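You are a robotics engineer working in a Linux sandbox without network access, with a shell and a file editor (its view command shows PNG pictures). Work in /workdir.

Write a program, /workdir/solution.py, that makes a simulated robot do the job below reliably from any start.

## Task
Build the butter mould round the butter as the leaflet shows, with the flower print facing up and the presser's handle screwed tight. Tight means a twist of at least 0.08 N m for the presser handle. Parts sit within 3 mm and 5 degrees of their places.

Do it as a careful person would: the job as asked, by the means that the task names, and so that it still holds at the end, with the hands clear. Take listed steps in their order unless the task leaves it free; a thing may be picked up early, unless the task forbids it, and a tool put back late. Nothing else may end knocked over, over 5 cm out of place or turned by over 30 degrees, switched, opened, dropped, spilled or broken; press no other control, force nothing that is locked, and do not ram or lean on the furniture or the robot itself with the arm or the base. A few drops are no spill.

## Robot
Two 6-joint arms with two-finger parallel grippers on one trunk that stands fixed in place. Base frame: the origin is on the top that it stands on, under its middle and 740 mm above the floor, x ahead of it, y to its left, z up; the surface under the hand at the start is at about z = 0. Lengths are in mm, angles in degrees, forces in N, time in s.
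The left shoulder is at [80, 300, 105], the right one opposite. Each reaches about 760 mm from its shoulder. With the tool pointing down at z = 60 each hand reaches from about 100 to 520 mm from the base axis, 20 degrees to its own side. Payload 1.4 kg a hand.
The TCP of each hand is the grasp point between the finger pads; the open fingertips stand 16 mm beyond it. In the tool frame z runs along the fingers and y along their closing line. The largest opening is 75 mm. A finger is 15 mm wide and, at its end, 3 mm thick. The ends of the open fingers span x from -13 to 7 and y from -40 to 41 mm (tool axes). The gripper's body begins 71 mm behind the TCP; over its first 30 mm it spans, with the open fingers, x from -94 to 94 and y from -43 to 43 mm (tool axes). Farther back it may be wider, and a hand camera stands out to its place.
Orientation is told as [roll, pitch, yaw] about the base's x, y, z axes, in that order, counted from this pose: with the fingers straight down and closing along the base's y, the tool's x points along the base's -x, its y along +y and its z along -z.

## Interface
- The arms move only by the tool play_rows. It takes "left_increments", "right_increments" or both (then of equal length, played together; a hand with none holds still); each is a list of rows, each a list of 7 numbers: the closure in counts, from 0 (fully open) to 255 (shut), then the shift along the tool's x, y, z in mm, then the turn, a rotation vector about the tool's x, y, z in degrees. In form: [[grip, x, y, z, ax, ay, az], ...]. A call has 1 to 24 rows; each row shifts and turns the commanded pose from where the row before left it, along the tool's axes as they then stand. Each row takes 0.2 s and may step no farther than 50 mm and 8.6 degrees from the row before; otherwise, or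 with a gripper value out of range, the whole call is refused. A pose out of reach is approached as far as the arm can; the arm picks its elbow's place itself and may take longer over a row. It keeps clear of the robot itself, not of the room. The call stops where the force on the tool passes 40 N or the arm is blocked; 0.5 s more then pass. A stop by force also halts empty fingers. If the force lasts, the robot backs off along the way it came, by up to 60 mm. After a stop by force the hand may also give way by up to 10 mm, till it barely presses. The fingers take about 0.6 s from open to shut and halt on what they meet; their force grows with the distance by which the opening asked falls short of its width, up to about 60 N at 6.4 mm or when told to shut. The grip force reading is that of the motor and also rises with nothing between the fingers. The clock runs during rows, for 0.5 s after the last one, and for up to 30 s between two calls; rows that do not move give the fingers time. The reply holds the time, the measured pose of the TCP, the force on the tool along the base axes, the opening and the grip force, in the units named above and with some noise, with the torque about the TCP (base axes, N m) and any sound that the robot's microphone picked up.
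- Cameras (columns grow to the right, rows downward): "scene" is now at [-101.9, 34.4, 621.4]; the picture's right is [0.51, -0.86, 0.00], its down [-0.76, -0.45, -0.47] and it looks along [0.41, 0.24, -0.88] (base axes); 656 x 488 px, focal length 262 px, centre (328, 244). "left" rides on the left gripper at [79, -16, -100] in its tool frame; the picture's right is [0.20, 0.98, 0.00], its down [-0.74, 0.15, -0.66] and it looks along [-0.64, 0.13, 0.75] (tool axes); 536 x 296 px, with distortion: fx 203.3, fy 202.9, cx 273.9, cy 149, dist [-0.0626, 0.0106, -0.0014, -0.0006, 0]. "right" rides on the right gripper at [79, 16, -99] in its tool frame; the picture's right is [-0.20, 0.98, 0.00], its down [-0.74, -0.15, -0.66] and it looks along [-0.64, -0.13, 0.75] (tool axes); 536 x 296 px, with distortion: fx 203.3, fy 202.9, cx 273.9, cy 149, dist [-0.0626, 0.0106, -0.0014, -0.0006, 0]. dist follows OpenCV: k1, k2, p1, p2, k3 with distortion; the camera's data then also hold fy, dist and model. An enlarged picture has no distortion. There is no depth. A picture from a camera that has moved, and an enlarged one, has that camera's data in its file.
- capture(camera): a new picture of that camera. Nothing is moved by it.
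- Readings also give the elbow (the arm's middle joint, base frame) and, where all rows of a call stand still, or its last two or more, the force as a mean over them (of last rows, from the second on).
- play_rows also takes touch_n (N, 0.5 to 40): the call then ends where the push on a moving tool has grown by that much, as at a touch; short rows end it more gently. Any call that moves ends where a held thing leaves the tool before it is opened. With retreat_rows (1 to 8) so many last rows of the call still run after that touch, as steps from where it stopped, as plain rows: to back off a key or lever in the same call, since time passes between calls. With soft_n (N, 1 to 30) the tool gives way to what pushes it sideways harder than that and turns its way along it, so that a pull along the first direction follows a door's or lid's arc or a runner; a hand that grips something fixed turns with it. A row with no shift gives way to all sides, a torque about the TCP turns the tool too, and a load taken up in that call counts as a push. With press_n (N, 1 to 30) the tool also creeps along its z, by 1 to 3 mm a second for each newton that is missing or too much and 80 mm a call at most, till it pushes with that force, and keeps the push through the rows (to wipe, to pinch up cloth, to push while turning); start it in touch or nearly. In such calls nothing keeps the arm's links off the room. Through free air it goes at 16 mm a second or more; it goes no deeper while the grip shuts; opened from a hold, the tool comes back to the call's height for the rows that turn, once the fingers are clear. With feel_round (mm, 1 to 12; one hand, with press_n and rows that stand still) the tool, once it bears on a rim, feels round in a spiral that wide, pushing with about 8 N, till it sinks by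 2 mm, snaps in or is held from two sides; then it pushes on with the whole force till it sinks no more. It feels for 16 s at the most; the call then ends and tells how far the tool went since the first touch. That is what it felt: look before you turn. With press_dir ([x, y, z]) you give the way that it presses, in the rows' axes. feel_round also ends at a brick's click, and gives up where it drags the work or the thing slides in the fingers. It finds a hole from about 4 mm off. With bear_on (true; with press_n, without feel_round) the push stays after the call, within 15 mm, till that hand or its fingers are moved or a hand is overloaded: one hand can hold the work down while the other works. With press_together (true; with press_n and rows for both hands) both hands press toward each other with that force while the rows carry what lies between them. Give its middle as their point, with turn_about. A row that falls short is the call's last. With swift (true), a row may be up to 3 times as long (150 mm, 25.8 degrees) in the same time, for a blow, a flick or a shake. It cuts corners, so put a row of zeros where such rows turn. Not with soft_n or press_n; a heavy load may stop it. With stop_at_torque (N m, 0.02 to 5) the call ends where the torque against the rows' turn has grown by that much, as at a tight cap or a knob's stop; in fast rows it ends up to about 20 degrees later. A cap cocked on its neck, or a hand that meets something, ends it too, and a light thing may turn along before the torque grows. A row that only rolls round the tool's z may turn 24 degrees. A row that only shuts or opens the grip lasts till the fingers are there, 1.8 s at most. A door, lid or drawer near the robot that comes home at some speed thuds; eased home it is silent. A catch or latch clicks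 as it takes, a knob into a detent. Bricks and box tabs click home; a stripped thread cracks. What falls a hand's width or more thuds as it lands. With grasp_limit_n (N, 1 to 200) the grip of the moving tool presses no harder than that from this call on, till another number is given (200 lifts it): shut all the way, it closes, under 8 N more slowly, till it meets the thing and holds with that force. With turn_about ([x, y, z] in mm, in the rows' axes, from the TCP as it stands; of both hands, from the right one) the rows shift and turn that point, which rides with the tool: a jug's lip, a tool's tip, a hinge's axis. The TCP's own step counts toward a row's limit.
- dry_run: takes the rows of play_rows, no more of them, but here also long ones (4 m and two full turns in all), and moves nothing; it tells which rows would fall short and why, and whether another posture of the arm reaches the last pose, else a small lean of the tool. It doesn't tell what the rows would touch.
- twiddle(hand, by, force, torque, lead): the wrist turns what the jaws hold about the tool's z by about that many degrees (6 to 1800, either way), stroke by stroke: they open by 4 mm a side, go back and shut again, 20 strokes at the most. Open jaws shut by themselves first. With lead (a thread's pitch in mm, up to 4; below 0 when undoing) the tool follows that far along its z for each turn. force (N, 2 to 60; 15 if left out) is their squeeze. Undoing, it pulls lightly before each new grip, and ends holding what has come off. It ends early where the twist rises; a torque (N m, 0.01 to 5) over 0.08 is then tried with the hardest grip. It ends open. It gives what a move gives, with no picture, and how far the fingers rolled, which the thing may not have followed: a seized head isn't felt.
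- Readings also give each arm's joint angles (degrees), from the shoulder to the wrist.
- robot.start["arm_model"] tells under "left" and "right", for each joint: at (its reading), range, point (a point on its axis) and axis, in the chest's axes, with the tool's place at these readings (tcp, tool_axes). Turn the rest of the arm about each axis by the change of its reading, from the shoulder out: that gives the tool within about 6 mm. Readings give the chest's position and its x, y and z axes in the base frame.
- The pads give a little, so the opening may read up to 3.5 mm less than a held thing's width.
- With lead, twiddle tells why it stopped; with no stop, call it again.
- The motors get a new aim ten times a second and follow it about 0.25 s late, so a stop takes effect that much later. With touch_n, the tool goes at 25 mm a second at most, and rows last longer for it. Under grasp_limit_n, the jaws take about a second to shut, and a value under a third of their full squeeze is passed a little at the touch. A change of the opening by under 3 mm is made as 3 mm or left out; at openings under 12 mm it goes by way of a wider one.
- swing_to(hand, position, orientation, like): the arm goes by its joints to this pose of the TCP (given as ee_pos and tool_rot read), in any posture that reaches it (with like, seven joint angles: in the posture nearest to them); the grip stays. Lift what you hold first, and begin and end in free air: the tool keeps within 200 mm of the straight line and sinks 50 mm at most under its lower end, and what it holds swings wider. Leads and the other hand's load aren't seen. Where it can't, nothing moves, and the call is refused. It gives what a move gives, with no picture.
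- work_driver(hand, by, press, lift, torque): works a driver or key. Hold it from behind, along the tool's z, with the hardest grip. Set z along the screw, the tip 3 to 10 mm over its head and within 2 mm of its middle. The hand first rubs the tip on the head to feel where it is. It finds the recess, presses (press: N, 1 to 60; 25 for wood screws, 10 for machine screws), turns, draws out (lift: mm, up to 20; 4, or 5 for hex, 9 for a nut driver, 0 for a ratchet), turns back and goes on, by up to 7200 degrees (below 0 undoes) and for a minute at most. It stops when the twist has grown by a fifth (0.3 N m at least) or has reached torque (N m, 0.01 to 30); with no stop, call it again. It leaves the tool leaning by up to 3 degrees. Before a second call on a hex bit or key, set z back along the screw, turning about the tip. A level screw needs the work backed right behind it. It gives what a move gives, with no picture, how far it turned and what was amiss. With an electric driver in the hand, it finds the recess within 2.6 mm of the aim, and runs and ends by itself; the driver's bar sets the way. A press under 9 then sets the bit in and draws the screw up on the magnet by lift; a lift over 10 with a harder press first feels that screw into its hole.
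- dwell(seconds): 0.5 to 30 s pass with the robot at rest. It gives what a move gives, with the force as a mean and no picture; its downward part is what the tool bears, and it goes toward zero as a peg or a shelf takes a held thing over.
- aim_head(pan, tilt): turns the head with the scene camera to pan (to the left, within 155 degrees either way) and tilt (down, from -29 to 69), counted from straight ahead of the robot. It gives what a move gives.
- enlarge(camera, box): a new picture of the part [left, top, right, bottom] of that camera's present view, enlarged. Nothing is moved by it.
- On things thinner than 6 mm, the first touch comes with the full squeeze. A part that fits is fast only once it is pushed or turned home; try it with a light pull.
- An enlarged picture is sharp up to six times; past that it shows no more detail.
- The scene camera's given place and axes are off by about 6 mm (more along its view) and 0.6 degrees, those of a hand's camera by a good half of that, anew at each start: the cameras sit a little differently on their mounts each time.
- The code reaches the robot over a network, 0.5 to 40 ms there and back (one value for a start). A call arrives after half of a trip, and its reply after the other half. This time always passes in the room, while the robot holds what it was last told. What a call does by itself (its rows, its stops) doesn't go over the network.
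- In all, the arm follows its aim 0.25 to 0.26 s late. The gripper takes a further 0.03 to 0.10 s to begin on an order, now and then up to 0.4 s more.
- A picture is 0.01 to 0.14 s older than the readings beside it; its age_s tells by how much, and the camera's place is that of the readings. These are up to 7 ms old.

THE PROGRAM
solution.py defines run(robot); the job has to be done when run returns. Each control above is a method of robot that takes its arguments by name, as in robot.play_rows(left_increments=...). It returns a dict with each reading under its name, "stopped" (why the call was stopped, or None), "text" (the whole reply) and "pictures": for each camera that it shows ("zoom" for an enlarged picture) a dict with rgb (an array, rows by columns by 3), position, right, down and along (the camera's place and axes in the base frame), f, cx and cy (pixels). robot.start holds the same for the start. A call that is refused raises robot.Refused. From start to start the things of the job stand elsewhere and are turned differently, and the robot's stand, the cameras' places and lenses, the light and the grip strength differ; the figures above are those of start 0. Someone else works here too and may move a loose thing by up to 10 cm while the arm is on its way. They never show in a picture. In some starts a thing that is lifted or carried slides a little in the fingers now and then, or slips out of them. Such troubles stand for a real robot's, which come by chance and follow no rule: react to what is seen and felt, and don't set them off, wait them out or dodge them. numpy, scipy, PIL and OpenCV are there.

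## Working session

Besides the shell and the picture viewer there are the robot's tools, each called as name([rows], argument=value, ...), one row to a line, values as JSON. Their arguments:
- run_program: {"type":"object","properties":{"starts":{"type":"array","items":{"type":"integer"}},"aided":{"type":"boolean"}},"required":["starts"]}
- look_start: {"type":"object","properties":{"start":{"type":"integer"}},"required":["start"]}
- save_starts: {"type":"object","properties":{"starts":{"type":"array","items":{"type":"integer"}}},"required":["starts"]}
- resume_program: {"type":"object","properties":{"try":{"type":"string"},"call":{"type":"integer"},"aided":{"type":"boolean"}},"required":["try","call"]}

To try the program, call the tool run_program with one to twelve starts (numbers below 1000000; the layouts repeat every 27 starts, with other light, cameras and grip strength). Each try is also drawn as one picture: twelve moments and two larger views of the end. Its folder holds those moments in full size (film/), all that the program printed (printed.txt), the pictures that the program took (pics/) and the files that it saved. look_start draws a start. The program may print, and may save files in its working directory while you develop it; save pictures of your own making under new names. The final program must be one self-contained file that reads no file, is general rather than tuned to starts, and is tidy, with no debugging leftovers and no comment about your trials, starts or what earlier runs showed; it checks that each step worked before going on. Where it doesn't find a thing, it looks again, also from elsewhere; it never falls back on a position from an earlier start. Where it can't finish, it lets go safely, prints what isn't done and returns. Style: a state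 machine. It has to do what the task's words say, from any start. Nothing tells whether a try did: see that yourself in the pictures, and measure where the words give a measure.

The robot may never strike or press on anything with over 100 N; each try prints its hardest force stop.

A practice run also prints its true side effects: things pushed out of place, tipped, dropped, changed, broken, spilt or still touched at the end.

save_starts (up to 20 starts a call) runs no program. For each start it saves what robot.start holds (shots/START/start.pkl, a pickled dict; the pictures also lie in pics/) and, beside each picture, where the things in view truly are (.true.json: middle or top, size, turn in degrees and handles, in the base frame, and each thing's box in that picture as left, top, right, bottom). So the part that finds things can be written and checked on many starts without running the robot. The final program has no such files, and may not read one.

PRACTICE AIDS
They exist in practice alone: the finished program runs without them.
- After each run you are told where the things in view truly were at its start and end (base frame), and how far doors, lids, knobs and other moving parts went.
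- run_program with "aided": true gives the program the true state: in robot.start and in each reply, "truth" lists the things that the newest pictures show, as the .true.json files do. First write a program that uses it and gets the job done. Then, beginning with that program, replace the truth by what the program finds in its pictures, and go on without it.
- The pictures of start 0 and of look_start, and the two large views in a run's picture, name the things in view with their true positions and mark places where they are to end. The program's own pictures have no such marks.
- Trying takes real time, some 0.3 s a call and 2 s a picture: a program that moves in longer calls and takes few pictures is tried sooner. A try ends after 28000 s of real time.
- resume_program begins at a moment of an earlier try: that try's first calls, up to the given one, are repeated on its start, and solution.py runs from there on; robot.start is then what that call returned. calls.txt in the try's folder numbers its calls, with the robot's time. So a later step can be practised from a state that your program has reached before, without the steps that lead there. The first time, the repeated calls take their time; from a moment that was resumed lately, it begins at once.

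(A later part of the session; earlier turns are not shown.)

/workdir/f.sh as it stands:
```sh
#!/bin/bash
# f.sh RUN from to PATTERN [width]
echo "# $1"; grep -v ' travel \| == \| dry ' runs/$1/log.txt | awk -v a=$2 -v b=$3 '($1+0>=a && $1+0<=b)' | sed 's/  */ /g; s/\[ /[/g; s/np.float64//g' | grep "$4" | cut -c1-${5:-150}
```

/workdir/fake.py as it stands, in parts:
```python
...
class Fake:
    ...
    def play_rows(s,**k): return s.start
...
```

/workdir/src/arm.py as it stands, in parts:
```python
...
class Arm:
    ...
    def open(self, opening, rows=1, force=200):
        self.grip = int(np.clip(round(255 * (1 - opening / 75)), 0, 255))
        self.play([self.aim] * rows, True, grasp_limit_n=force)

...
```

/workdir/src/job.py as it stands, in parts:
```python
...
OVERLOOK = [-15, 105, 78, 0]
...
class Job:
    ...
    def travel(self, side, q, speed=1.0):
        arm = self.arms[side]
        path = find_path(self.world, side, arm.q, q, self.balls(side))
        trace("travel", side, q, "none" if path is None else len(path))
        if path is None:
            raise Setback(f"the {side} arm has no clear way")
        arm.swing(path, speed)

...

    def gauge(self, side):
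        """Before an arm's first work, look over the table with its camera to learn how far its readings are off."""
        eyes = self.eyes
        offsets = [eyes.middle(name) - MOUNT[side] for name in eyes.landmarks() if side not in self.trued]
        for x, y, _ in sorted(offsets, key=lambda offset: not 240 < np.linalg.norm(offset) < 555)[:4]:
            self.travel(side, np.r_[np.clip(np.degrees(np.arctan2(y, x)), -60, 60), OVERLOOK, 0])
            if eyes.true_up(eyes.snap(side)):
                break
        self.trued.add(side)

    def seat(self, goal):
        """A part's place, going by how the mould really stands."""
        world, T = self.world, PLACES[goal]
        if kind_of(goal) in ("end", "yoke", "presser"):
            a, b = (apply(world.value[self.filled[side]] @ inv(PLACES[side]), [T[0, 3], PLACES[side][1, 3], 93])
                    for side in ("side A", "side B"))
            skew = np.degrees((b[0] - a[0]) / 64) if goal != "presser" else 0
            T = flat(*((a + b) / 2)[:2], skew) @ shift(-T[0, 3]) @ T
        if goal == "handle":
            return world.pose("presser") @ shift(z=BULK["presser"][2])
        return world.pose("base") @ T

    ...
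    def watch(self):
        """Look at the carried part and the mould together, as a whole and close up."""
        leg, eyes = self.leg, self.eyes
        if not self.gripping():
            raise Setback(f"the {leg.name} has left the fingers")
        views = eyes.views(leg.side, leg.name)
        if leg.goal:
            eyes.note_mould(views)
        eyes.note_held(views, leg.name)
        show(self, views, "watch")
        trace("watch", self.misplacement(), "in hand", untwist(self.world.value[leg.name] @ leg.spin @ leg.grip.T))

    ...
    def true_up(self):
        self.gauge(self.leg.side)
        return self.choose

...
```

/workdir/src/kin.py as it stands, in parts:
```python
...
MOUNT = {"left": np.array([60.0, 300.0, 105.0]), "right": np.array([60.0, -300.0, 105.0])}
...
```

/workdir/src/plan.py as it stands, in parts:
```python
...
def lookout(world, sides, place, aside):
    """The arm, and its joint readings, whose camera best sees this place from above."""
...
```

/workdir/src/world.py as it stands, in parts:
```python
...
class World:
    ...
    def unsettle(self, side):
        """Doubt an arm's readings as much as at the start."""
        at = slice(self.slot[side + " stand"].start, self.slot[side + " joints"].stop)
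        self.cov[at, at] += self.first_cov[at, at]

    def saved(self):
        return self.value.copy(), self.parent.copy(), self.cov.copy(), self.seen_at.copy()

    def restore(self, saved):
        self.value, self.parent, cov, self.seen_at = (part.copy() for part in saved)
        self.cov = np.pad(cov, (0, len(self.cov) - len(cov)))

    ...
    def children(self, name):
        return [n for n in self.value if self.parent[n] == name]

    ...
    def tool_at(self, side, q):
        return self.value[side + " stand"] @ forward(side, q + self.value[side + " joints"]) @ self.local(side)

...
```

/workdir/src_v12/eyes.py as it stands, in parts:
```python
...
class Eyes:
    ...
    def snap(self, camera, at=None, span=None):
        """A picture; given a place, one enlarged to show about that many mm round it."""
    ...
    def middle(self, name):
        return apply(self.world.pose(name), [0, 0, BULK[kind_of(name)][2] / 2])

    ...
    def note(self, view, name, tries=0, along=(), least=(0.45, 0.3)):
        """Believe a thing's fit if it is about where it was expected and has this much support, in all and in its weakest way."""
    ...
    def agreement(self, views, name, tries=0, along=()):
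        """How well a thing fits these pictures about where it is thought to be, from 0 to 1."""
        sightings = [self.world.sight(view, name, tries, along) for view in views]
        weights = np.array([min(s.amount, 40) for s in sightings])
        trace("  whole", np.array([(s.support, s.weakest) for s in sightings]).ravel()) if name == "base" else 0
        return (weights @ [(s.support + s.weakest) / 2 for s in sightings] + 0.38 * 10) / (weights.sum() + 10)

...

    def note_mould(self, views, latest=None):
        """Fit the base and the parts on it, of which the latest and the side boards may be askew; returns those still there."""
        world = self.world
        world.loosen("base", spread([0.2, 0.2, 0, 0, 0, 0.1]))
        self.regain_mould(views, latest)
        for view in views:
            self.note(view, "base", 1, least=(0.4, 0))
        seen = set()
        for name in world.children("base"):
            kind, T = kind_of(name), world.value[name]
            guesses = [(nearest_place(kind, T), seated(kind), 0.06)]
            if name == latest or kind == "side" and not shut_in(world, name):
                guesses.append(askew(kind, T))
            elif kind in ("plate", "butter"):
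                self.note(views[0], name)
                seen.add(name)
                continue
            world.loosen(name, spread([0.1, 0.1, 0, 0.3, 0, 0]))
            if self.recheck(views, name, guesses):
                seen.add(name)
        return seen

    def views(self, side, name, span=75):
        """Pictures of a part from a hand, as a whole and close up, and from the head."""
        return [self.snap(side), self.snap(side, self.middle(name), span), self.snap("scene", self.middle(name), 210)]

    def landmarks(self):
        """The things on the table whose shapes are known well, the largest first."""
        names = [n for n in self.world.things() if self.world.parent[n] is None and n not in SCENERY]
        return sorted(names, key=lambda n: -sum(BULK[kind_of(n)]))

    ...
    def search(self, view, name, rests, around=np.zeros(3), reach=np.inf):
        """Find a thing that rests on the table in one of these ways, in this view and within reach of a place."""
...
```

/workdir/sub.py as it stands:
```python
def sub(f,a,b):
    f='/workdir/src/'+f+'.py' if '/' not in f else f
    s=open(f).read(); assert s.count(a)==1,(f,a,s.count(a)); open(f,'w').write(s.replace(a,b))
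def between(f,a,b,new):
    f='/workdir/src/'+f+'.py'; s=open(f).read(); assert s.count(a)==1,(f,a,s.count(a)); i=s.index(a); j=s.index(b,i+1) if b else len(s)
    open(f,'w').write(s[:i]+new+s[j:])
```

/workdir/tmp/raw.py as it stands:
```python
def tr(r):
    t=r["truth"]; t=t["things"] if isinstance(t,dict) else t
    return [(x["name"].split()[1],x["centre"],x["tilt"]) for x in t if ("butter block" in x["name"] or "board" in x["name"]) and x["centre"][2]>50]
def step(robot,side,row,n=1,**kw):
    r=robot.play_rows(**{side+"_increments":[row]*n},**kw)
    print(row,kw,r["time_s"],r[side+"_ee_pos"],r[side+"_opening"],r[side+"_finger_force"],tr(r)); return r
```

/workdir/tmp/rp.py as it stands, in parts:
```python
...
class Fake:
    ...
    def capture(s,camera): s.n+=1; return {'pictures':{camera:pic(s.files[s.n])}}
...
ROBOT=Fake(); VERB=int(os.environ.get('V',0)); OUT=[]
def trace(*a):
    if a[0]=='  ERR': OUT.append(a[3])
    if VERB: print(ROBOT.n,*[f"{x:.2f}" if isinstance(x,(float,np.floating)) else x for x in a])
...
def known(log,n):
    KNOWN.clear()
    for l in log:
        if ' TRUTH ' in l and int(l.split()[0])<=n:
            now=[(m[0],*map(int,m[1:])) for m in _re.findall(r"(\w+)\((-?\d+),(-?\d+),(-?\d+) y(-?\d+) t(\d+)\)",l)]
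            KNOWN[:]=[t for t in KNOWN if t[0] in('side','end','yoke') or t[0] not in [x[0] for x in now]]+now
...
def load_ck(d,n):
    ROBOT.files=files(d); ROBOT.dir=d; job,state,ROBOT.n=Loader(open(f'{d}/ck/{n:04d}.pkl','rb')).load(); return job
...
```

View /workdir/tmp/a.png

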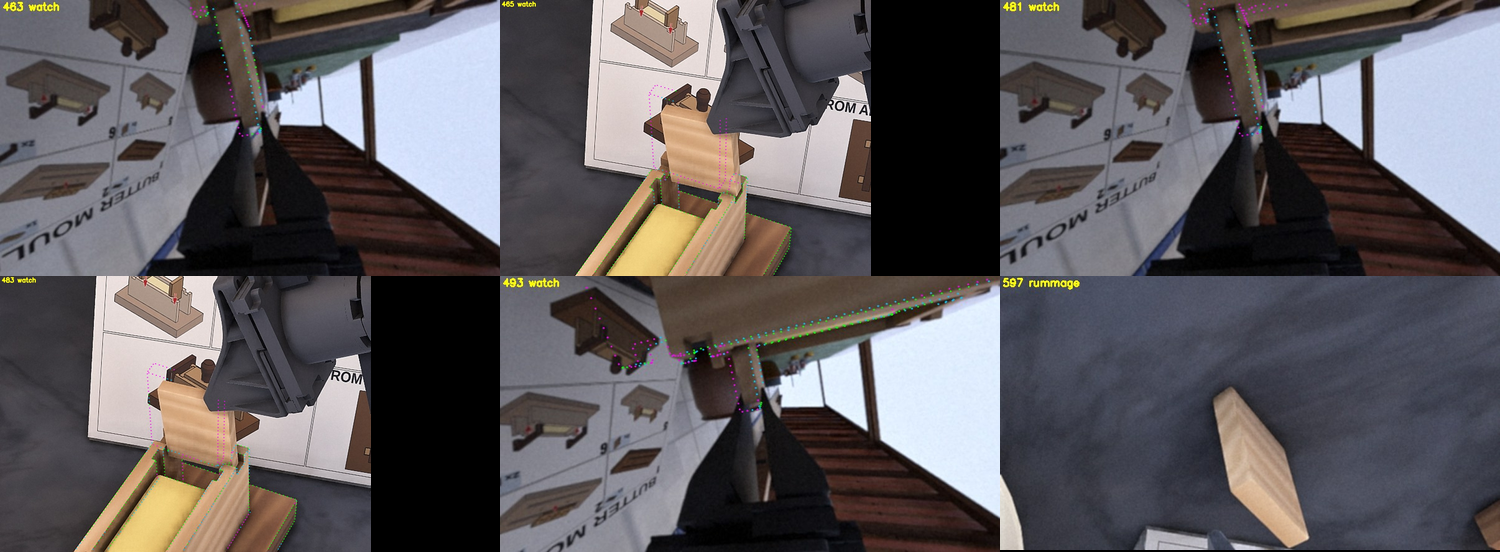

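```bash
cd /workdir; cat > tmp/c42.py <<'EOF'
import glob,re,numpy as np
G={"plate": [7], "butter": [-1.5], "side": [8], "end": [68], "yoke": [30, 8], "presser": [8], "handle": [14]}
N=0;ng=0;bad=0
for d in sorted(glob.glob('runs/0[4-9]*/log.txt')):
    if d[5:8] not in('042','045','050','052','059'): continue
    L=open(d).read().splitlines(); st=None
    for l in L:
        w=l.split()
        if len(w)<4: continue
        if w[2]=='==':
            if st=='line_up':
                N+=1
                if max(res)>2: print(d[5:-8],n0,kind,np.round(res,1))
            if st=='true_up':
                ng+=1
                if not ok: print('UNGAUGED',d[5:-8],w[0])
            second=st=='push'; st=w[3]; kind=w[4] if len(w)>4 else ''; res=[0]; k=0; last=None; n0=w[0]; ok=False
        elif st=='true_up' and w[2]=='note' and w[-1]=='True': ok=True
        elif st=='line_up':
            if w[2]=='fk': last=np.array(re.search(r'\[(.*?)\]',l)[1].split(),float)
            if w[2]=='watch' and last is not None:
                h=7 if k==0 else 3; k+=1; gate=G[kind][-1 if second else 0]
                res.append(np.linalg.norm((last[:3]-[0,(h-3)*(kind=='side'),gate+h])*[1,1,.3]))
print(N,ng)
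EOF
python3 tmp/c42.py
```

```text
042_start162 370 end [0.  8.4 1.7 4.  2.3 5.2]
042_start162 528 yoke [0.  2.3 1.4 0.6]
042_start162 550 yoke [0.  1.1 1.3 9.7 0.4]
042_start164 295 side [0.  1.2 2.2 0.5]
042_start164 342 end [0.  1.2 2.4 0.9]
042_start164 449 yoke [0.  0.5 0.5 2.7 0.9 0.6]
042_start171 403 yoke [0.  1.  1.4 2.8 0.7]
042_start173 93 plate [0.  8.8 4.9 0.4 0.5]
042_start174 101 butter [0.  0.7 0.3 2.2 0.8 1. ]
UNGAUGED 042_start174 366
042_start174 379 end [0.  4.1 1.2 1.2 1.2 1.6]
042_start174 508 yoke [0.  3.2 3.7 3.2 3.2 3.3]
042_start174 711 handle [0.  4.4 0.3]
042_start175 203 side [0.  2.4 0.2]
042_start175 256 end [0.  0.3 2.6 0.3 0.7 0.5]
042_start175 313 end [0.  1.3 2.1 1.1 1.9 1.4]
042_start175 497 yoke [0.  0.7 3.1 1.2]
042_start179 205 side [0.  1.1 1.6 3.1 1.3 1.6]
042_start180 121 side [0.  1.4 0.4 3.4 1.2 0.3]
042_start180 211 side [0.  2.  0.8 0.5]
042_start181 664 handle [0.  0.3 2.5 0.5]
042_start183 81 butter [0.  0.8 2.2 0.4]
042_start183 293 end [0.  0.9 2.9 0.5]
042_start183 402 yoke [0.  1.3 3.9 2.8 1.5 1.3]
042_start183 435 yoke [0.  1.7 2.8 2.5 0.5]
042_start184 105 butter [0.  0.8 3.1 0.9 0.7]
042_start184 171 butter [0.  3.2 0.5]
042_start184 370 end [0.  0.9 3.6]
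042_start184 480 yoke [0.  3.6 5.7 2.1 4.8 3.8]
042_start184 515 yoke [0.  1.8 1.3 1.5 2.6 1.2]
042_start184 659 handle [0.  1.4 0.3 2.6 0.7]
042_start186 259 end [0.  2.4 0.8]
042_start186 347 yoke [0.  1.2 1.5 2.5 1.6 1.4]
045_start173 468 yoke [0.  1.7 2.9 4.8 0.6 2.8]
045_start189 387 end [0.  9.2 4.5 7.4 6.9 6.2]
045_start189 443 end [ 0.   7.7  8.6 11.4 10.1  9.9]
045_start189 595 yoke [0.  1.4 1.4 1.7 2.8 0.4]
045_start191 81 butter [0.  1.3 3.8 0.6]
045_start191 141 butter [0.  2.4 0.8 0.9]
045_start191 243 side [0.  1.6 2.  1.3 0.6]
045_start191 538 yoke [0.  1.5 2.6 1.3]
045_start192 121 side [0.  0.8 4.  0.4]
045_start192 420 yoke [0.  1.6 2.1 0.9]
045_start193 39 plate [0.  1.7 2.8 0.4 0.5]
045_start193 184 side [0.  0.4 2.  0.5]
045_start197 257 end [0.  0.9 2.1]
045_start197 378 yoke [0.  0.8 2.7 1.3]
045_start197 440 yoke [0.  2.2 1.6 1. ]
045_start197 463 yoke [0.  2.  2.1 1.6 2.5 1.4]
UNGAUGED 045_start197 574
045_start200 167 side [0.  3.  0.2]
045_start200 292 end [0.  1.4 1.  0.5 2.2 0.7]
045_start204 90 butter [0.  0.8 1.1 3.7 0.3]
045_start204 195 side [0.  0.8 3.4 1.5]
045_start204 400 yoke [0.  1.1 1.9 1.2 1.9 2.4]
045_start204 552 handle [0.  1.  0.8 2.3 0.6]
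045_start209 196 side [0.  0.9 6.9 1.5 0.6 0. ]
045_start209 508 yoke [0.  1.5 1.  2.2 0.4]
045_start211 40 plate [0.  1.1 2.6 0.4]
045_start211 221 end [0.  1.3 1.6 1.5 3.5 0.6]
045_start211 435 yoke [0.  0.9 3.1 4.6 3.5 2.5]
045_start211 475 yoke [0.  1.8 2.4 2.4 1.7 1.4]
045_start212 189 side [0.  0.7 1.  2.1 0.5]
045_start212 278 side [0.  0.8 1.3 2.  0.6 0.3]
045_start212 422 end [0.  1.4 4.3]
045_start212 531 yoke [0.  3.9 1.6 5.7 3.8 4.1]
045_start212 566 yoke [0.  5.9 3.8 4.8 4.2 5.5]
045_start214 203 side [0.  2.2 1.7 0.4]
045_start214 251 end [0.  1.2 2.7 1.8 1.  1.1]
045_start214 318 end [0.  1.2 2.1 1. ]
045_start214 368 yoke [0.  0.4 2.6 0.5 0.6 0.2]
050_start218 82 plate [0.  0.8 3.3 2.7 1.8 0.5]
050_start219 42 plate [0.  1.2 2.3 0.7 0.5]
050_start219 97 butter [0.  0.5 2.4 1.4 1.4 0.5]
050_start219 402 end [0.  0.7 0.7 3.2 0.8 1.1]
050_start219 469 yoke [0.  1.3 1.3 1.1 3.2 1.1]
050_start224 48 plate [0.  0.8 3.6 0.8]
050_start224 415 end [0.  4.  1.1]
050_start227 301 end [0.  1.  1.6 2.5 2.1 1.4]
050_start227 416 yoke [0.  1.1 1.1 3.  2.  0.7]
050_start233 142 side [0.  1.  2.2 1.1]
050_start233 403 yoke [0.  0.2 1.8 1.7 3.8 0.5]
050_start234 42 plate [0.  1.1 4.  0.6]
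050_start234 575 handle [0.  0.9 2.7 2.9 0.6]
050_start235 134 side [0.  2.7 0.5]
050_start235 268 end [0.  0.6 5.  1.1]
050_start235 447 presser [0.  0.8 3.1 0.4]
050_start237 40 plate [0.  0.9 1.6 4.5 1.2 1.2]
050_start237 102 butter [0.  5.2 1.2]
050_start237 203 side [0.  0.8 2.5 1.  1.5]
050_start237 309 end [0.  2.8 0.5]
050_start237 404 yoke [0.  0.8 2.8 0.7]
050_start237 467 yoke [0.  1.3 2.3 2.  2.1 2.5]
050_start237 502 yoke [0.  2.1 1.9 1.6 1.5 0.4]
050_start238 263 side [0.  1.  3.  0.2]
050_start238 547 yoke [0.  3.1 4.  2.9 3.5 3.8]
050_start238 582 yoke [0.  3.  2.9 0.3 0.6 2.2]
050_start240 404 end [0.  2.8 1.2]
050_start240 467 yoke [0.  1.3 2.  1.5 0.3]
050_start240 608 presser [0.  2.1 0.3]
050_start241 260 end [0.  1.3 0.5 2.8 1.2]
052_start224 393 end [0.  2.5 1.  0.7 0.6]
052_start224 530 yoke [0.  3.  4.9 2.7 1.4 3.1]
052_start224 565 yoke [0.  2.7 1.5 2.5 2.2 4.3]
UNGAUGED 052_start224 668
052_start243 355 end [0.  1.3 0.4 2.3 0.6]
052_start243 431 end [ 0.   7.5 10.   7.1  9.5 10.2]
052_start243 518 side [0.  1.7 1.2 1.2 1.3 2.1]
052_start243 620 side [0.  3.9 0.7 1.8 1.5 1.2]
052_start243 730 side [0.  0.6 0.7 2.5 1.5 0.5]
052_start246 535 yoke [0.  0.8 2.  1.6 0.5]
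052_start248 457 yoke [0.  0.9 2.3 1.1]
052_start249 403 yoke [0.  0.7 2.  2.  0.3]
052_start250 204 side [0.  3.3 0.4 0.2]
052_start250 312 end [0.  1.3 1.  0.4 3.6 0.5]
052_start250 485 yoke [0.  0.7 0.4 0.6 1.2 2.1]
052_start251 184 side [0.  0.7 3.5 0.5 0.7 0.5]
052_start251 369 end [0.  1.2 2.4 2.7 0.5]
052_start251 485 yoke [0.  2.9 1.9 2.8 4.7 3.4]
052_start252 339 end [0.  1.  1.3 2.4 0.3]
052_start252 466 yoke [0.  0.7 2.8 0.5 0.6]
059_start237 284 side [0.  0.9 2.9 1.9 0.3]
059_start237 530 yoke [0.  0.5 3.5 3.8 1.9 2.7]
059_start243 518 yoke [0.  1.1 1.9 3.  1.1 0.5]
059_start243 592 presser [0.  0.5 3.5 0.2]
059_start244 216 side [0.  2.4 0.6 0.2]
059_start252 222 side [0.  0.4 3.  0.7 0.7]
059_start253 298 end [0.  3.5 0.5]
059_start253 344 end [0.  2.7 0.8]
059_start253 417 yoke [0.  0.8 2.7 0.5]
059_start254 173 butter [0.  1.3 3.2 0.5 1.1 0.5]
059_start254 351 end [0.  2.2 2.2 1.9 1.3 0.8]
059_start254 505 yoke [0.  0.9 0.6 2.3 1.3]
059_start255 137 butter [0.  2.2 0.3 0.6 0.1]
UNGAUGED 059_start255 447
059_start255 462 end [ 0.   3.9  4.7  5.   6.1 11.9]
059_start255 511 end [0.  4.6 4.5 4.2]
059_start256 174 side [0.  2.1 0.9]
059_start256 464 presser [0.  1.3 2.9 1.3 0.3 0.4]
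059_start257 91 butter [0.  1.4 2.4 1.8 0.6]
059_start257 466 yoke [0.  1.4 3.4 2.  0.4 1.6]
059_start258 145 side [0.  0.9 2.1 2.9 0.8]
059_start258 253 end [0.  2.1 0.4]
708 104
```

```bash
cd /workdir && cat > /tmp/e5.py <<'EOF'
from sub import *
between('job','    def gauge(self','    def seat(self','''    def gauge(self, side):
        """Before an arm's first work, learn how far its readings are off from a look over the table, or else at the largest thing."""
        eyes = self.eyes
        places = [eyes.middle(name) for name in eyes.landmarks() if side not in self.trued]
        offsets = sorted((place - MOUNT[side] for place in places), key=lambda offset: not 240 < np.linalg.norm(offset) < 555)
        postures = [np.r_[np.clip(np.degrees(np.arctan2(y, x)), -60, 60), OVERLOOK, 0] for x, y, _ in offsets[:4]]
        for q in postures + [lookout(self.world, [side], place, 0)[1] for place in places[:1]]:
            self.travel(side, q)
            if eyes.true_up(eyes.snap(side)):
                break
        self.trued.add(side)

''')
sub('eyes','''    def note_mould(self, views, latest=None):''','''    def regain_arm(self, views, name):
        """If the hand hardly sees the mould and the head finds the carried part elsewhere, learn anew how far the arm is off."""
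        world, before = self.world, self.world.saved()
        if self.agreement(views[-1:], name, 1) < 0.35 and self.agreement(views[:1], "base", 0, world.children("base")) < 0.5:
            world.unsettle(world.parent[name])
            trace("REGAIN arm")
            if not self.note(views[-1], name, 4, least=(0.55, 0.4)):
                world.restore(before)

    def note_mould(self, views, latest=None):''')
sub('job','''            eyes.note_mould(views)
        eyes.note_held''','''            eyes.note_mould(views)
            eyes.regain_arm(views, leg.name)
        eyes.note_held''')
EOF
PYTHONPATH=. python3 /tmp/e5.py; cat > tmp/c43.py <<'EOF'
os_=__import__('os'); os_.environ['V']='1'
exec(open('/workdir/tmp/rp.py').read().split("if __name__")[0])
job=load_ck('runs/059_start255',462); w=job.world; log=open('runs/059_start255/log.txt').read().splitlines()
job.gripping=lambda:True
for n in (462,468):
    ROBOT.n=n; known(log,n+3); job.watch(); print(w.value['right joints'])
job=load_ck('runs/059_start255',436); w=job.world; q=lookout(w,['right'],job.eyes.middle('base'),0)[1]; print(q,w.tool_at('right',q)[:3,3])
EOF
python3 tmp/c43.py | grep -v "no mishap\|note . \(side\|plate\|butter\|end 2\)" | cut -c1-150
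```

```text
465   whole [0.28 0.34 0.32 0.31 0.82 0.77]
465  note s base 0.82 0.77 234 0.02 [-0.09 -0.04 -0.01  0.01  0.   -0.  ] True
465  note r base 0.45 0.30 34 5.15 [ 16.66 -11.31  14.43  -2.08  -1.4   -0.05] True
465  note r base 0.45 0.37 58 1.82 [ 0.55 -2.74 -1.27  0.04  0.04 -0.15] True
465   whole [0.84 0.8  0.47 0.3  0.46 0.37]
465  no regain 0.52 0.53
465  note r base 0.00 0.00 0 0.00 [0. 0. 0. 0. 0. 0.] False
465  note r base 0.00 0.00 0 0.00 [0. 0. 0. 0. 0. 0.] False
465  note s base 0.91 0.87 42 0.03 [-0.03 -0.02  0.01  0.    0.01  0.  ] True
465   whole [0.29 0.31]
465 REGAIN arm
465  note s end 1 0.32 0.32 68 1.48 [-11.19   4.6   -3.74   3.44   0.67   0.7 ] False
465  note r end 1 0.38 0.37 52 0.30 [ 0.55  0.43  0.12  0.24 -0.25 -0.04] True
465  note r end 1 0.32 0.33 99 0.02 [-0.02 -0.06 -0.02 -0.04  0.02  0.02] False
465  note s end 1 0.04 0.04 73 0.02 [ 0.07 -0.03  0.17  0.02 -0.11  0.02] False
465  note r end 1 0.38 0.37 52 0.33 [ 0.99  0.3   0.27  0.11 -0.7  -0.02] True
465  note r end 1 0.33 0.34 98 0.01 [-0.1  -0.02 -0.04 -0.01  0.08  0.01] False
465  note s end 1 0.13 0.13 66 7.79 [-9.26  1.11  2.3   0.43  1.59  0.51] False
465  note s end 1 0.22 0.14 65 7.43 [-12.92   0.52   0.69   0.09   5.98   0.52] False
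465  note r end 1 0.34 0.35 99 0.11 [ 0.51  0.17  0.12  0.06 -0.36 -0.03] False
465  note r end 1 0.38 0.37 52 0.33 [ 0.99  0.3   0.27  0.11 -0.7  -0.02] True
465  note r end 1 0.45 0.41 54 4.00 [ 4.71 -0.37  5.65 -0.24 -2.09  0.01] True
465  note r end 1 0.40 0.38 101 0.36 [ 0.18 -0.18  0.12 -0.12 -0.22  0.07] True
465  note s end 1 0.07 0.07 75 0.82 [ 2.83 -0.36 -1.3  -0.24  0.08 -0.1 ] False
465  note s end 1 0.39 0.38 68 8.23 [-15.13   0.47  -5.75   0.01   7.53   0.22] True
465  note r end 1 0.24 0.19 105 0.31 [ 0.64  0.24 -0.1   0.06 -0.07  0.03] False
465  note r end 1 0.28 0.21 52 0.42 [0.02 0.44 0.33 0.18 0.09 0.02] False
465   ERR watch end [12.93 -3.7  20.39] tilt 0.19 6
465 watch [-1.66 -4.09 85.39 -0.24  0.03  0.03] in hand [-1.12  0.08  0.96 -0.06 -0.18  0.18]
[-0.18 -0.67  0.   -2.09 -2.73 -3.23]
471   whole [0.12 0.11 0.22 0.12 0.75 0.71]
471  note s base 0.76 0.71 240 0.07 [ 0.   -0.14 -0.02  0.02  0.01 -0.07] True
471  note r base 0.26 0.25 34 1.84 [ 0.14 -3.01  5.55 -0.48  0.31  0.19] False
471  note r base 0.33 0.28 53 2.13 [-0.85 -1.98  5.48 -0.39  0.65  0.31] False
471   whole [0.76 0.71 0.17 0.18 0.2  0.14]
471  no regain 0.42 0.40
471  note r base 0.00 0.00 0 0.00 [0. 0. 0. 0. 0. 0.] False
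471  note r base 0.00 0.00 0 0.00 [0. 0. 0. 0. 0. 0.] False
471  note s base 0.91 0.87 43 0.02 [-0.03 -0.    0.01  0.    0.   -0.01] True
471   whole [0.12 0.11]
471 REGAIN arm
471  note s end 1 0.48 0.41 60 1.25 [-10.2   -3.33  -9.02   1.34   2.69   1.18] False
471  note r end 1 0.36 0.33 51 0.06 [ 0.09 -0.04 -0.08 -0.07 -0.02  0.06] True
471  note r end 1 0.29 0.28 99 0.02 [-0.05 -0.04 -0.03 -0.04  0.05 -0.  ] False
471  note s end 1 0.10 0.09 72 0.50 [ 1.22  0.11 -0.94 -0.06  0.12 -0.18] False
471  note r end 1 0.38 0.36 51 0.41 [ 1.88  0.24  0.24  0.09 -1.34 -0.03] True
471  note r end 1 0.30 0.29 99 0.01 [ 0.16 -0.01  0.01 -0.   -0.1  -0.01] False
471  note s end 1 0.08 0.09 72 0.98 [-0.02  0.33 -1.39 -0.06  0.96 -0.18] False
471  note s end 1 0.30 0.18 62 8.10 [-13.27   0.16   0.24   0.07   6.42   0.32] False
471  note r end 1 0.32 0.32 98 0.20 [-1.33 -0.18 -0.17 -0.09  0.96  0.04] False
471  note r end 1 0.38 0.36 51 0.41 [ 1.88  0.24  0.24  0.09 -1.34 -0.03] True
471  note r end 1 0.42 0.40 54 1.84 [ 4.43  0.    3.51 -0.03 -1.77 -0.05] True
471  note r end 1 0.33 0.33 98 0.02 [-0.04 -0.04 -0.05 -0.04  0.13 -0.01] False
471  note s end 1 0.08 0.08 73 0.19 [ 1.19 -0.08 -0.6  -0.05  0.2  -0.05] False
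471  note s end 1 0.48 0.42 62 6.76 [-13.93   0.35  -4.73   0.1    6.13  -0.01] True
471  note r end 1 0.22 0.16 103 0.20 [-0.07  0.26  0.28  0.09  0.05  0.01] False
471  note r end 1 0.34 0.28 52 0.64 [ 0.51  0.45  0.07  0.19  0.03 -0.08] False
471   ERR watch end [13.04 -3.42 20.3 ] tilt 0.93 6
471 watch [ 0.1  -4.16 79.31 -0.94 -0.33 -0.15] in hand [-1.08  0.1   1.04 -0.08 -0.2   0.11]
[-0.18 -0.67  0.   -2.09 -2.73 -3.24]
[57.2 35.  45.  76.   0.   0. ] [309.12  86.5  185.46]
```

```bash
cd /workdir && cat > /tmp/e6.py <<'EOF'
from sub import *
between('eyes','    def regain_arm(','    def note_mould(','')
sub('job','''            eyes.regain_arm(views, leg.name)
''','')
EOF
PYTHONPATH=. python3 /tmp/e6.py; ./f.sh 059_start255 447 462 "note" 130; grep -h " LEG " runs/05[029]_*/log.txt runs/04[25]_*/log.txt | awk '{for(i=1;i<=NF;i++) if($i=="lean") {l=$(i+1); g=($(i-1)!="None")}; if(g && (l>44||l<-30)) c[$4" "int(l)]++} END{for(k in c) print k,c[k]}' | sort | tr '\n' ';'
```

```text
# 059_start255
 450 538 note r base 0.48 0.47 137 3.54 [2.93 16.23 -9.94 0.83 -6. -1.98] True
 450 538 note r end 1 0.61 0.49 23 1.08 [-1.03 -0.77 1.39 0.19 0.2 0.19] True
 453 540 note r end 1 0.49 0.42 38 1.98 [3.32 0.44 -1.3 -0.16 -0.13 -0.44] True
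 453 540 note r end 1 0.45 0.32 51 0.75 [1.03 -0.07 -0.25 -0.06 0.01 -0.2 ] True
 453 540 note r end 1 0.74 0.75 44 2.37 [-2. 1.67 -1.51 -0.15 -0.24 -2.54] True
 453 540 note r end 1 0.68 0.68 58 0.22 [-0.7 0.02 -0.1 0.06 -0.04 -0.16] True
 453 540 note r end 1 0.66 0.65 58 2.36 [-1.59 1.59 -1.63 -0.1 -0.25 -2.58] True
 453 540 note r end 1 0.75 0.76 44 0.18 [-0.95 0.1 0.03 0.03 -0.03 -0.11] True
 460 552 note r base 0.33 0.22 76 5.54 [5.8 -12.09 14.08 -1.99 -0.48 -0.8 ] False
 460 552 note r base 0.00 0.00 0 0.00 [0. 0. 0. 0. 0. 0.] False
 460 552 note r base 0.31 0.25 76 4.16 [9.99 -10.92 14.37 -1.91 -0.97 -0.19] False
 461 552 note s base 0.82 0.81 409 0.11 [-0. 0.02 0.01 0.01 0.02 -0.01] True
end 45 17;end 50 7;end 55 4;end 60 2;end 64 1;end 65 8;presser 45 3;side 45 2;yoke -35 8;yoke 45 2;yoke 50 4;yoke 55 3;
```

```bash
cd /workdir && ./f.sh 059_start254 380 404 "butter(\|relaxed\|opened\| watch \[\|further\|off butter" 170; grep "LEG end\|lens" runs/059_start254/log.txt | cut -c1-150; grep -H further runs/059*/log.txt | cut -c6-130; python3 tmp/c38.py
```

```text
# 059_start254
 384 462 watch [-0.73 -0.02 71.58 0.08 0.28 0.23] in hand [-0.07 -0.16 -0.37 -0.37 -0.4 0.54]
 389 471 watch [-0.12 -0.06 1.26 0.1 -0.65 0.05] in hand [0.16 -0.11 -0.31 -0.33 -0.97 0.57]
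 390 477 relaxed [-0.43 0.23 -0.98]
 392 479 TRUTH butter(299,-201,64 y17 t0)
 392 479 opened [-0.26 -0.46 -1.83] 14.50
 401 488 off butter [-0.92 0.3 0.18 -0.03 -0.04 0.53]
   5     5 lens left [-2.58 -0.48  5.1   0.01 -0.02  0.05]
  12    19 lens right [-3.73 -2.48 -4.52  0.15  0.05  0.26]
 334   391 LEG end 2 left end B lean 40.00 [-6.43  0.   77.93] 1.51 [ 238.96 -219.28   27.87] 11.40
 401   488 LEG end 1 left end A lean 45.00 [-7.07  0.   77.41] 1.65 [ 356.68 -184.95   27.73] 11.40
059_start243/log.txt: 360   430 further 1.15 2.68 [ 0.1  -0.4   1.76  0.04  0.16  0.06]
059_start243/log.txt: 411   498 further 3 2.81 [ 0.57 -0.44  4.43 -0.28 -0.01  0.08]
059_start244/log.txt: 317   384 further 1.05 1.44 [-0.4   0.62  1.12 -0.01  0.5  -0.08]
059_start253/log.txt: 317   362 further 1.23 2.11 [-0.42 -0.59  1.74  0.14 -0.39 -0.  ]
059_start253/log.txt: 365   428 further 2.00 3.04 [-0.59  0.2  -0.12  0.17  0.04  0.05]
059_start254/log.txt: 448   572 further 1.63 0.00 [-0.05  0.68 -0.81 -0.03  0.05 -0.1 ]
059_start256/log.txt: 294   420 further 1.01 3.28 [ 1.23 -1.11  3.28 -0.11 -0.09 -0.26]
059_start257/log.txt: 286   327 further 1.71 2.03 [-0.93 -0.4   0.68 -0.21  0.41  0.28]
059_start258/log.txt: 272   336 further 2.60 2.53 [ 0.07 -0.25 -0.26 -0.41  0.07  0.11]
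059_start258/log.txt: 329   418 further 1.25 6.44 [ 0.27 -0.08  5.55 -0.15 -0.07 -0.27]
059_start259/log.txt: 242   278 further 1.79 2.17 [-0.08 -0.63  2.85 -0.14 -0.1  -0.17]
059_start260/log.txt: 310   403 further 3 3.17 [ 0.42 -0.13  0.09  0.03 -0.24 -0.01]
[[  4.1   0.    2.2   0.8  20.   -0.3  41.  137.  228. ]
 [  3.    0.    1.6   2.   20.   -0.6  41.  144.  252. ]
 [  6.1   0.    4.6   3.4  20.   -0.1  52.  244.  332. ]
 [  3.2   0.    2.5   1.3  40.   -1.8  59.  254.  389. ]]
-9 1 0 butter 0 side 0
1 2 6 butter 1 side 0
2 3 18 butter 2 side 0
3 4 27 butter 0 side 0
4 5 33 butter 1 side 0
5 6 42 butter 0 side 2
6 8 33 butter 0 side 7
8 99 12 butter 0 side 5
```

```bash
cd /workdir && cat tmp/raw.py > solution.py; cat >> solution.py <<'EOF'
def run(robot):
    robot.capture(camera="left")
    def go(gs,lim):
        r=robot.play_rows(left_increments=[[g,0,0,0,0,0,0] for g in gs],grasp_limit_n=lim); t=tr(r)
        print(gs,lim,r["time_s"],r["left_ee_pos"][2],r["left_opening"],r["left_finger_force"],t[0][1][1],t[-1][1][2])
    go([255]*4,1); go([206],1); go([195],1)
EOF
```

```text
(no output)
```

resume_program(try="052_start244", call=334, aided=true)

```text
start 244: the program ran to its end; ended at 404 s after 4 calls; force stops 0; side effects: none; picture: runs/060_start244/film.png
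truly, at the start (base frame, mm): butter mould base middle [309.0, 75.0, 18.0], turned -98.0 degrees; flower print plate middle [182.0, -327.0, 6.0], turned -25.0 degrees; chilled butter block middle [238.0, -162.0, 28.0], turned -111.0 degrees; grooved side board middle [416.0, 346.0, 46.0], turned -99.0 degrees; end board middle [318.0, 314.0, 42.0], turned -9.0 degrees; clamping yoke middle [345.0, 550.0, 21.0], turned -129.0 degrees; grooved side board middle [371.0, 353.0, 46.0], turned -99.0 degrees; end board middle [333.0, 406.0, 42.0], turned -9.0 degrees; clamping yoke middle [517.0, 483.0, 21.0], turned -102.0 degrees; presser plate middle [115.0, 10.0, 15.0], turned 73.0 degrees; presser handle middle [396.0, -113.0, 17.0], turned 37.0 degrees; milk setting bowl middle [444.0, -456.0, 42.0], turned -105.0 degrees; butter saucer middle [238.0, -162.0, 6.0], turned -111.0 degrees; leaflet middle [586.0, -85.0, 133.0], turned -101.0 degrees; board rack middle [371.0, 353.0, 11.0], turned -99.0 degrees
truly, at the end (base frame, mm): butter mould base middle [309.0, 75.0, 18.0], turned -98.0 degrees; chilled butter block middle [309.0, 70.0, 64.0], turned -97.0 degrees; grooved side board middle [341.0, 70.0, 58.0], turned -98.0 degrees; end board middle [318.0, 314.0, 42.0], turned -9.0 degrees; clamping yoke middle [345.0, 550.0, 21.0], turned -129.0 degrees; grooved side board middle [278.0, 79.0, 58.0], turned 82.0 degrees; end board middle [318.0, 136.0, 62.0], turned -98.0 degrees; clamping yoke middle [517.0, 483.0, 21.0], turned -102.0 degrees; presser plate middle [115.0, 10.0, 15.0], turned 73.0 degrees; presser handle middle [396.0, -113.0, 17.0], turned 37.0 degrees; board rack middle [371.0, 353.0, 11.0], turned -99.0 degrees; butter saucer middle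 [238.0, -162.0, 6.0], turned -111.0 degrees; leaflet middle [586.0, -85.0, 133.0], turned -101.0 degrees
[255, 255, 255, 255] 1 401.2 104.2 11.1 6.0 75.0 65.0
[206] 1 402.6 104.2 12.2 0.1 70.0 62.0
[195] 1 403.9 104.2 18.1 0.1 70.0 62.0
```

```bash
cd /workdir && sed -i 's/    go(\[255\]\*4,1).*/    go([204],200); go([192],200); go([180],200); go([168],200); go([156],200)/' solution.py
```

```text
(no output)
```

resume_program(try="052_start244", call=334, aided=true)

```text
start 244: the program ran to its end; ended at 406 s after 6 calls; force stops 0; side effects: none; picture: runs/061_start244/film.png
truly, at the start (base frame, mm): butter mould base middle [309.0, 75.0, 18.0], turned -98.0 degrees; flower print plate middle [182.0, -327.0, 6.0], turned -25.0 degrees; chilled butter block middle [238.0, -162.0, 28.0], turned -111.0 degrees; grooved side board middle [416.0, 346.0, 46.0], turned -99.0 degrees; end board middle [318.0, 314.0, 42.0], turned -9.0 degrees; clamping yoke middle [345.0, 550.0, 21.0], turned -129.0 degrees; grooved side board middle [371.0, 353.0, 46.0], turned -99.0 degrees; end board middle [333.0, 406.0, 42.0], turned -9.0 degrees; clamping yoke middle [517.0, 483.0, 21.0], turned -102.0 degrees; presser plate middle [115.0, 10.0, 15.0], turned 73.0 degrees; presser handle middle [396.0, -113.0, 17.0], turned 37.0 degrees; milk setting bowl middle [444.0, -456.0, 42.0], turned -105.0 degrees; butter saucer middle [238.0, -162.0, 6.0], turned -111.0 degrees; leaflet middle [586.0, -85.0, 133.0], turned -101.0 degrees; board rack middle [371.0, 353.0, 11.0], turned -99.0 degrees
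truly, at the end (base frame, mm): butter mould base middle [309.0, 75.0, 18.0], turned -98.0 degrees; chilled butter block middle [308.0, 68.0, 64.0], turned -97.0 degrees; grooved side board middle [341.0, 70.0, 58.0], turned -98.0 degrees; end board middle [318.0, 314.0, 42.0], turned -9.0 degrees; clamping yoke middle [345.0, 550.0, 21.0], turned -129.0 degrees; grooved side board middle [278.0, 79.0, 58.0], turned 82.0 degrees; end board middle [319.0, 136.0, 62.0], turned -98.0 degrees; clamping yoke middle [517.0, 483.0, 21.0], turned -102.0 degrees; presser plate middle [115.0, 10.0, 15.0], turned 73.0 degrees; presser handle middle [396.0, -113.0, 17.0], turned 37.0 degrees; board rack middle [371.0, 353.0, 11.0], turned -99.0 degrees; butter saucer middle [238.0, -162.0, 6.0], turned -111.0 degrees; leaflet middle [586.0, -85.0, 133.0], turned -101.0 degrees
[204] 200 401.1 104.4 15.1 0.0 69.0 62.0
[192] 200 402.3 104.4 18.9 0.1 69.0 62.0
[180] 200 403.6 104.4 21.9 0.1 69.0 62.0
[168] 200 404.8 104.5 25.9 0.1 69.0 62.0
[156] 200 406.0 104.4 28.9 0.0 68.0 62.0
```

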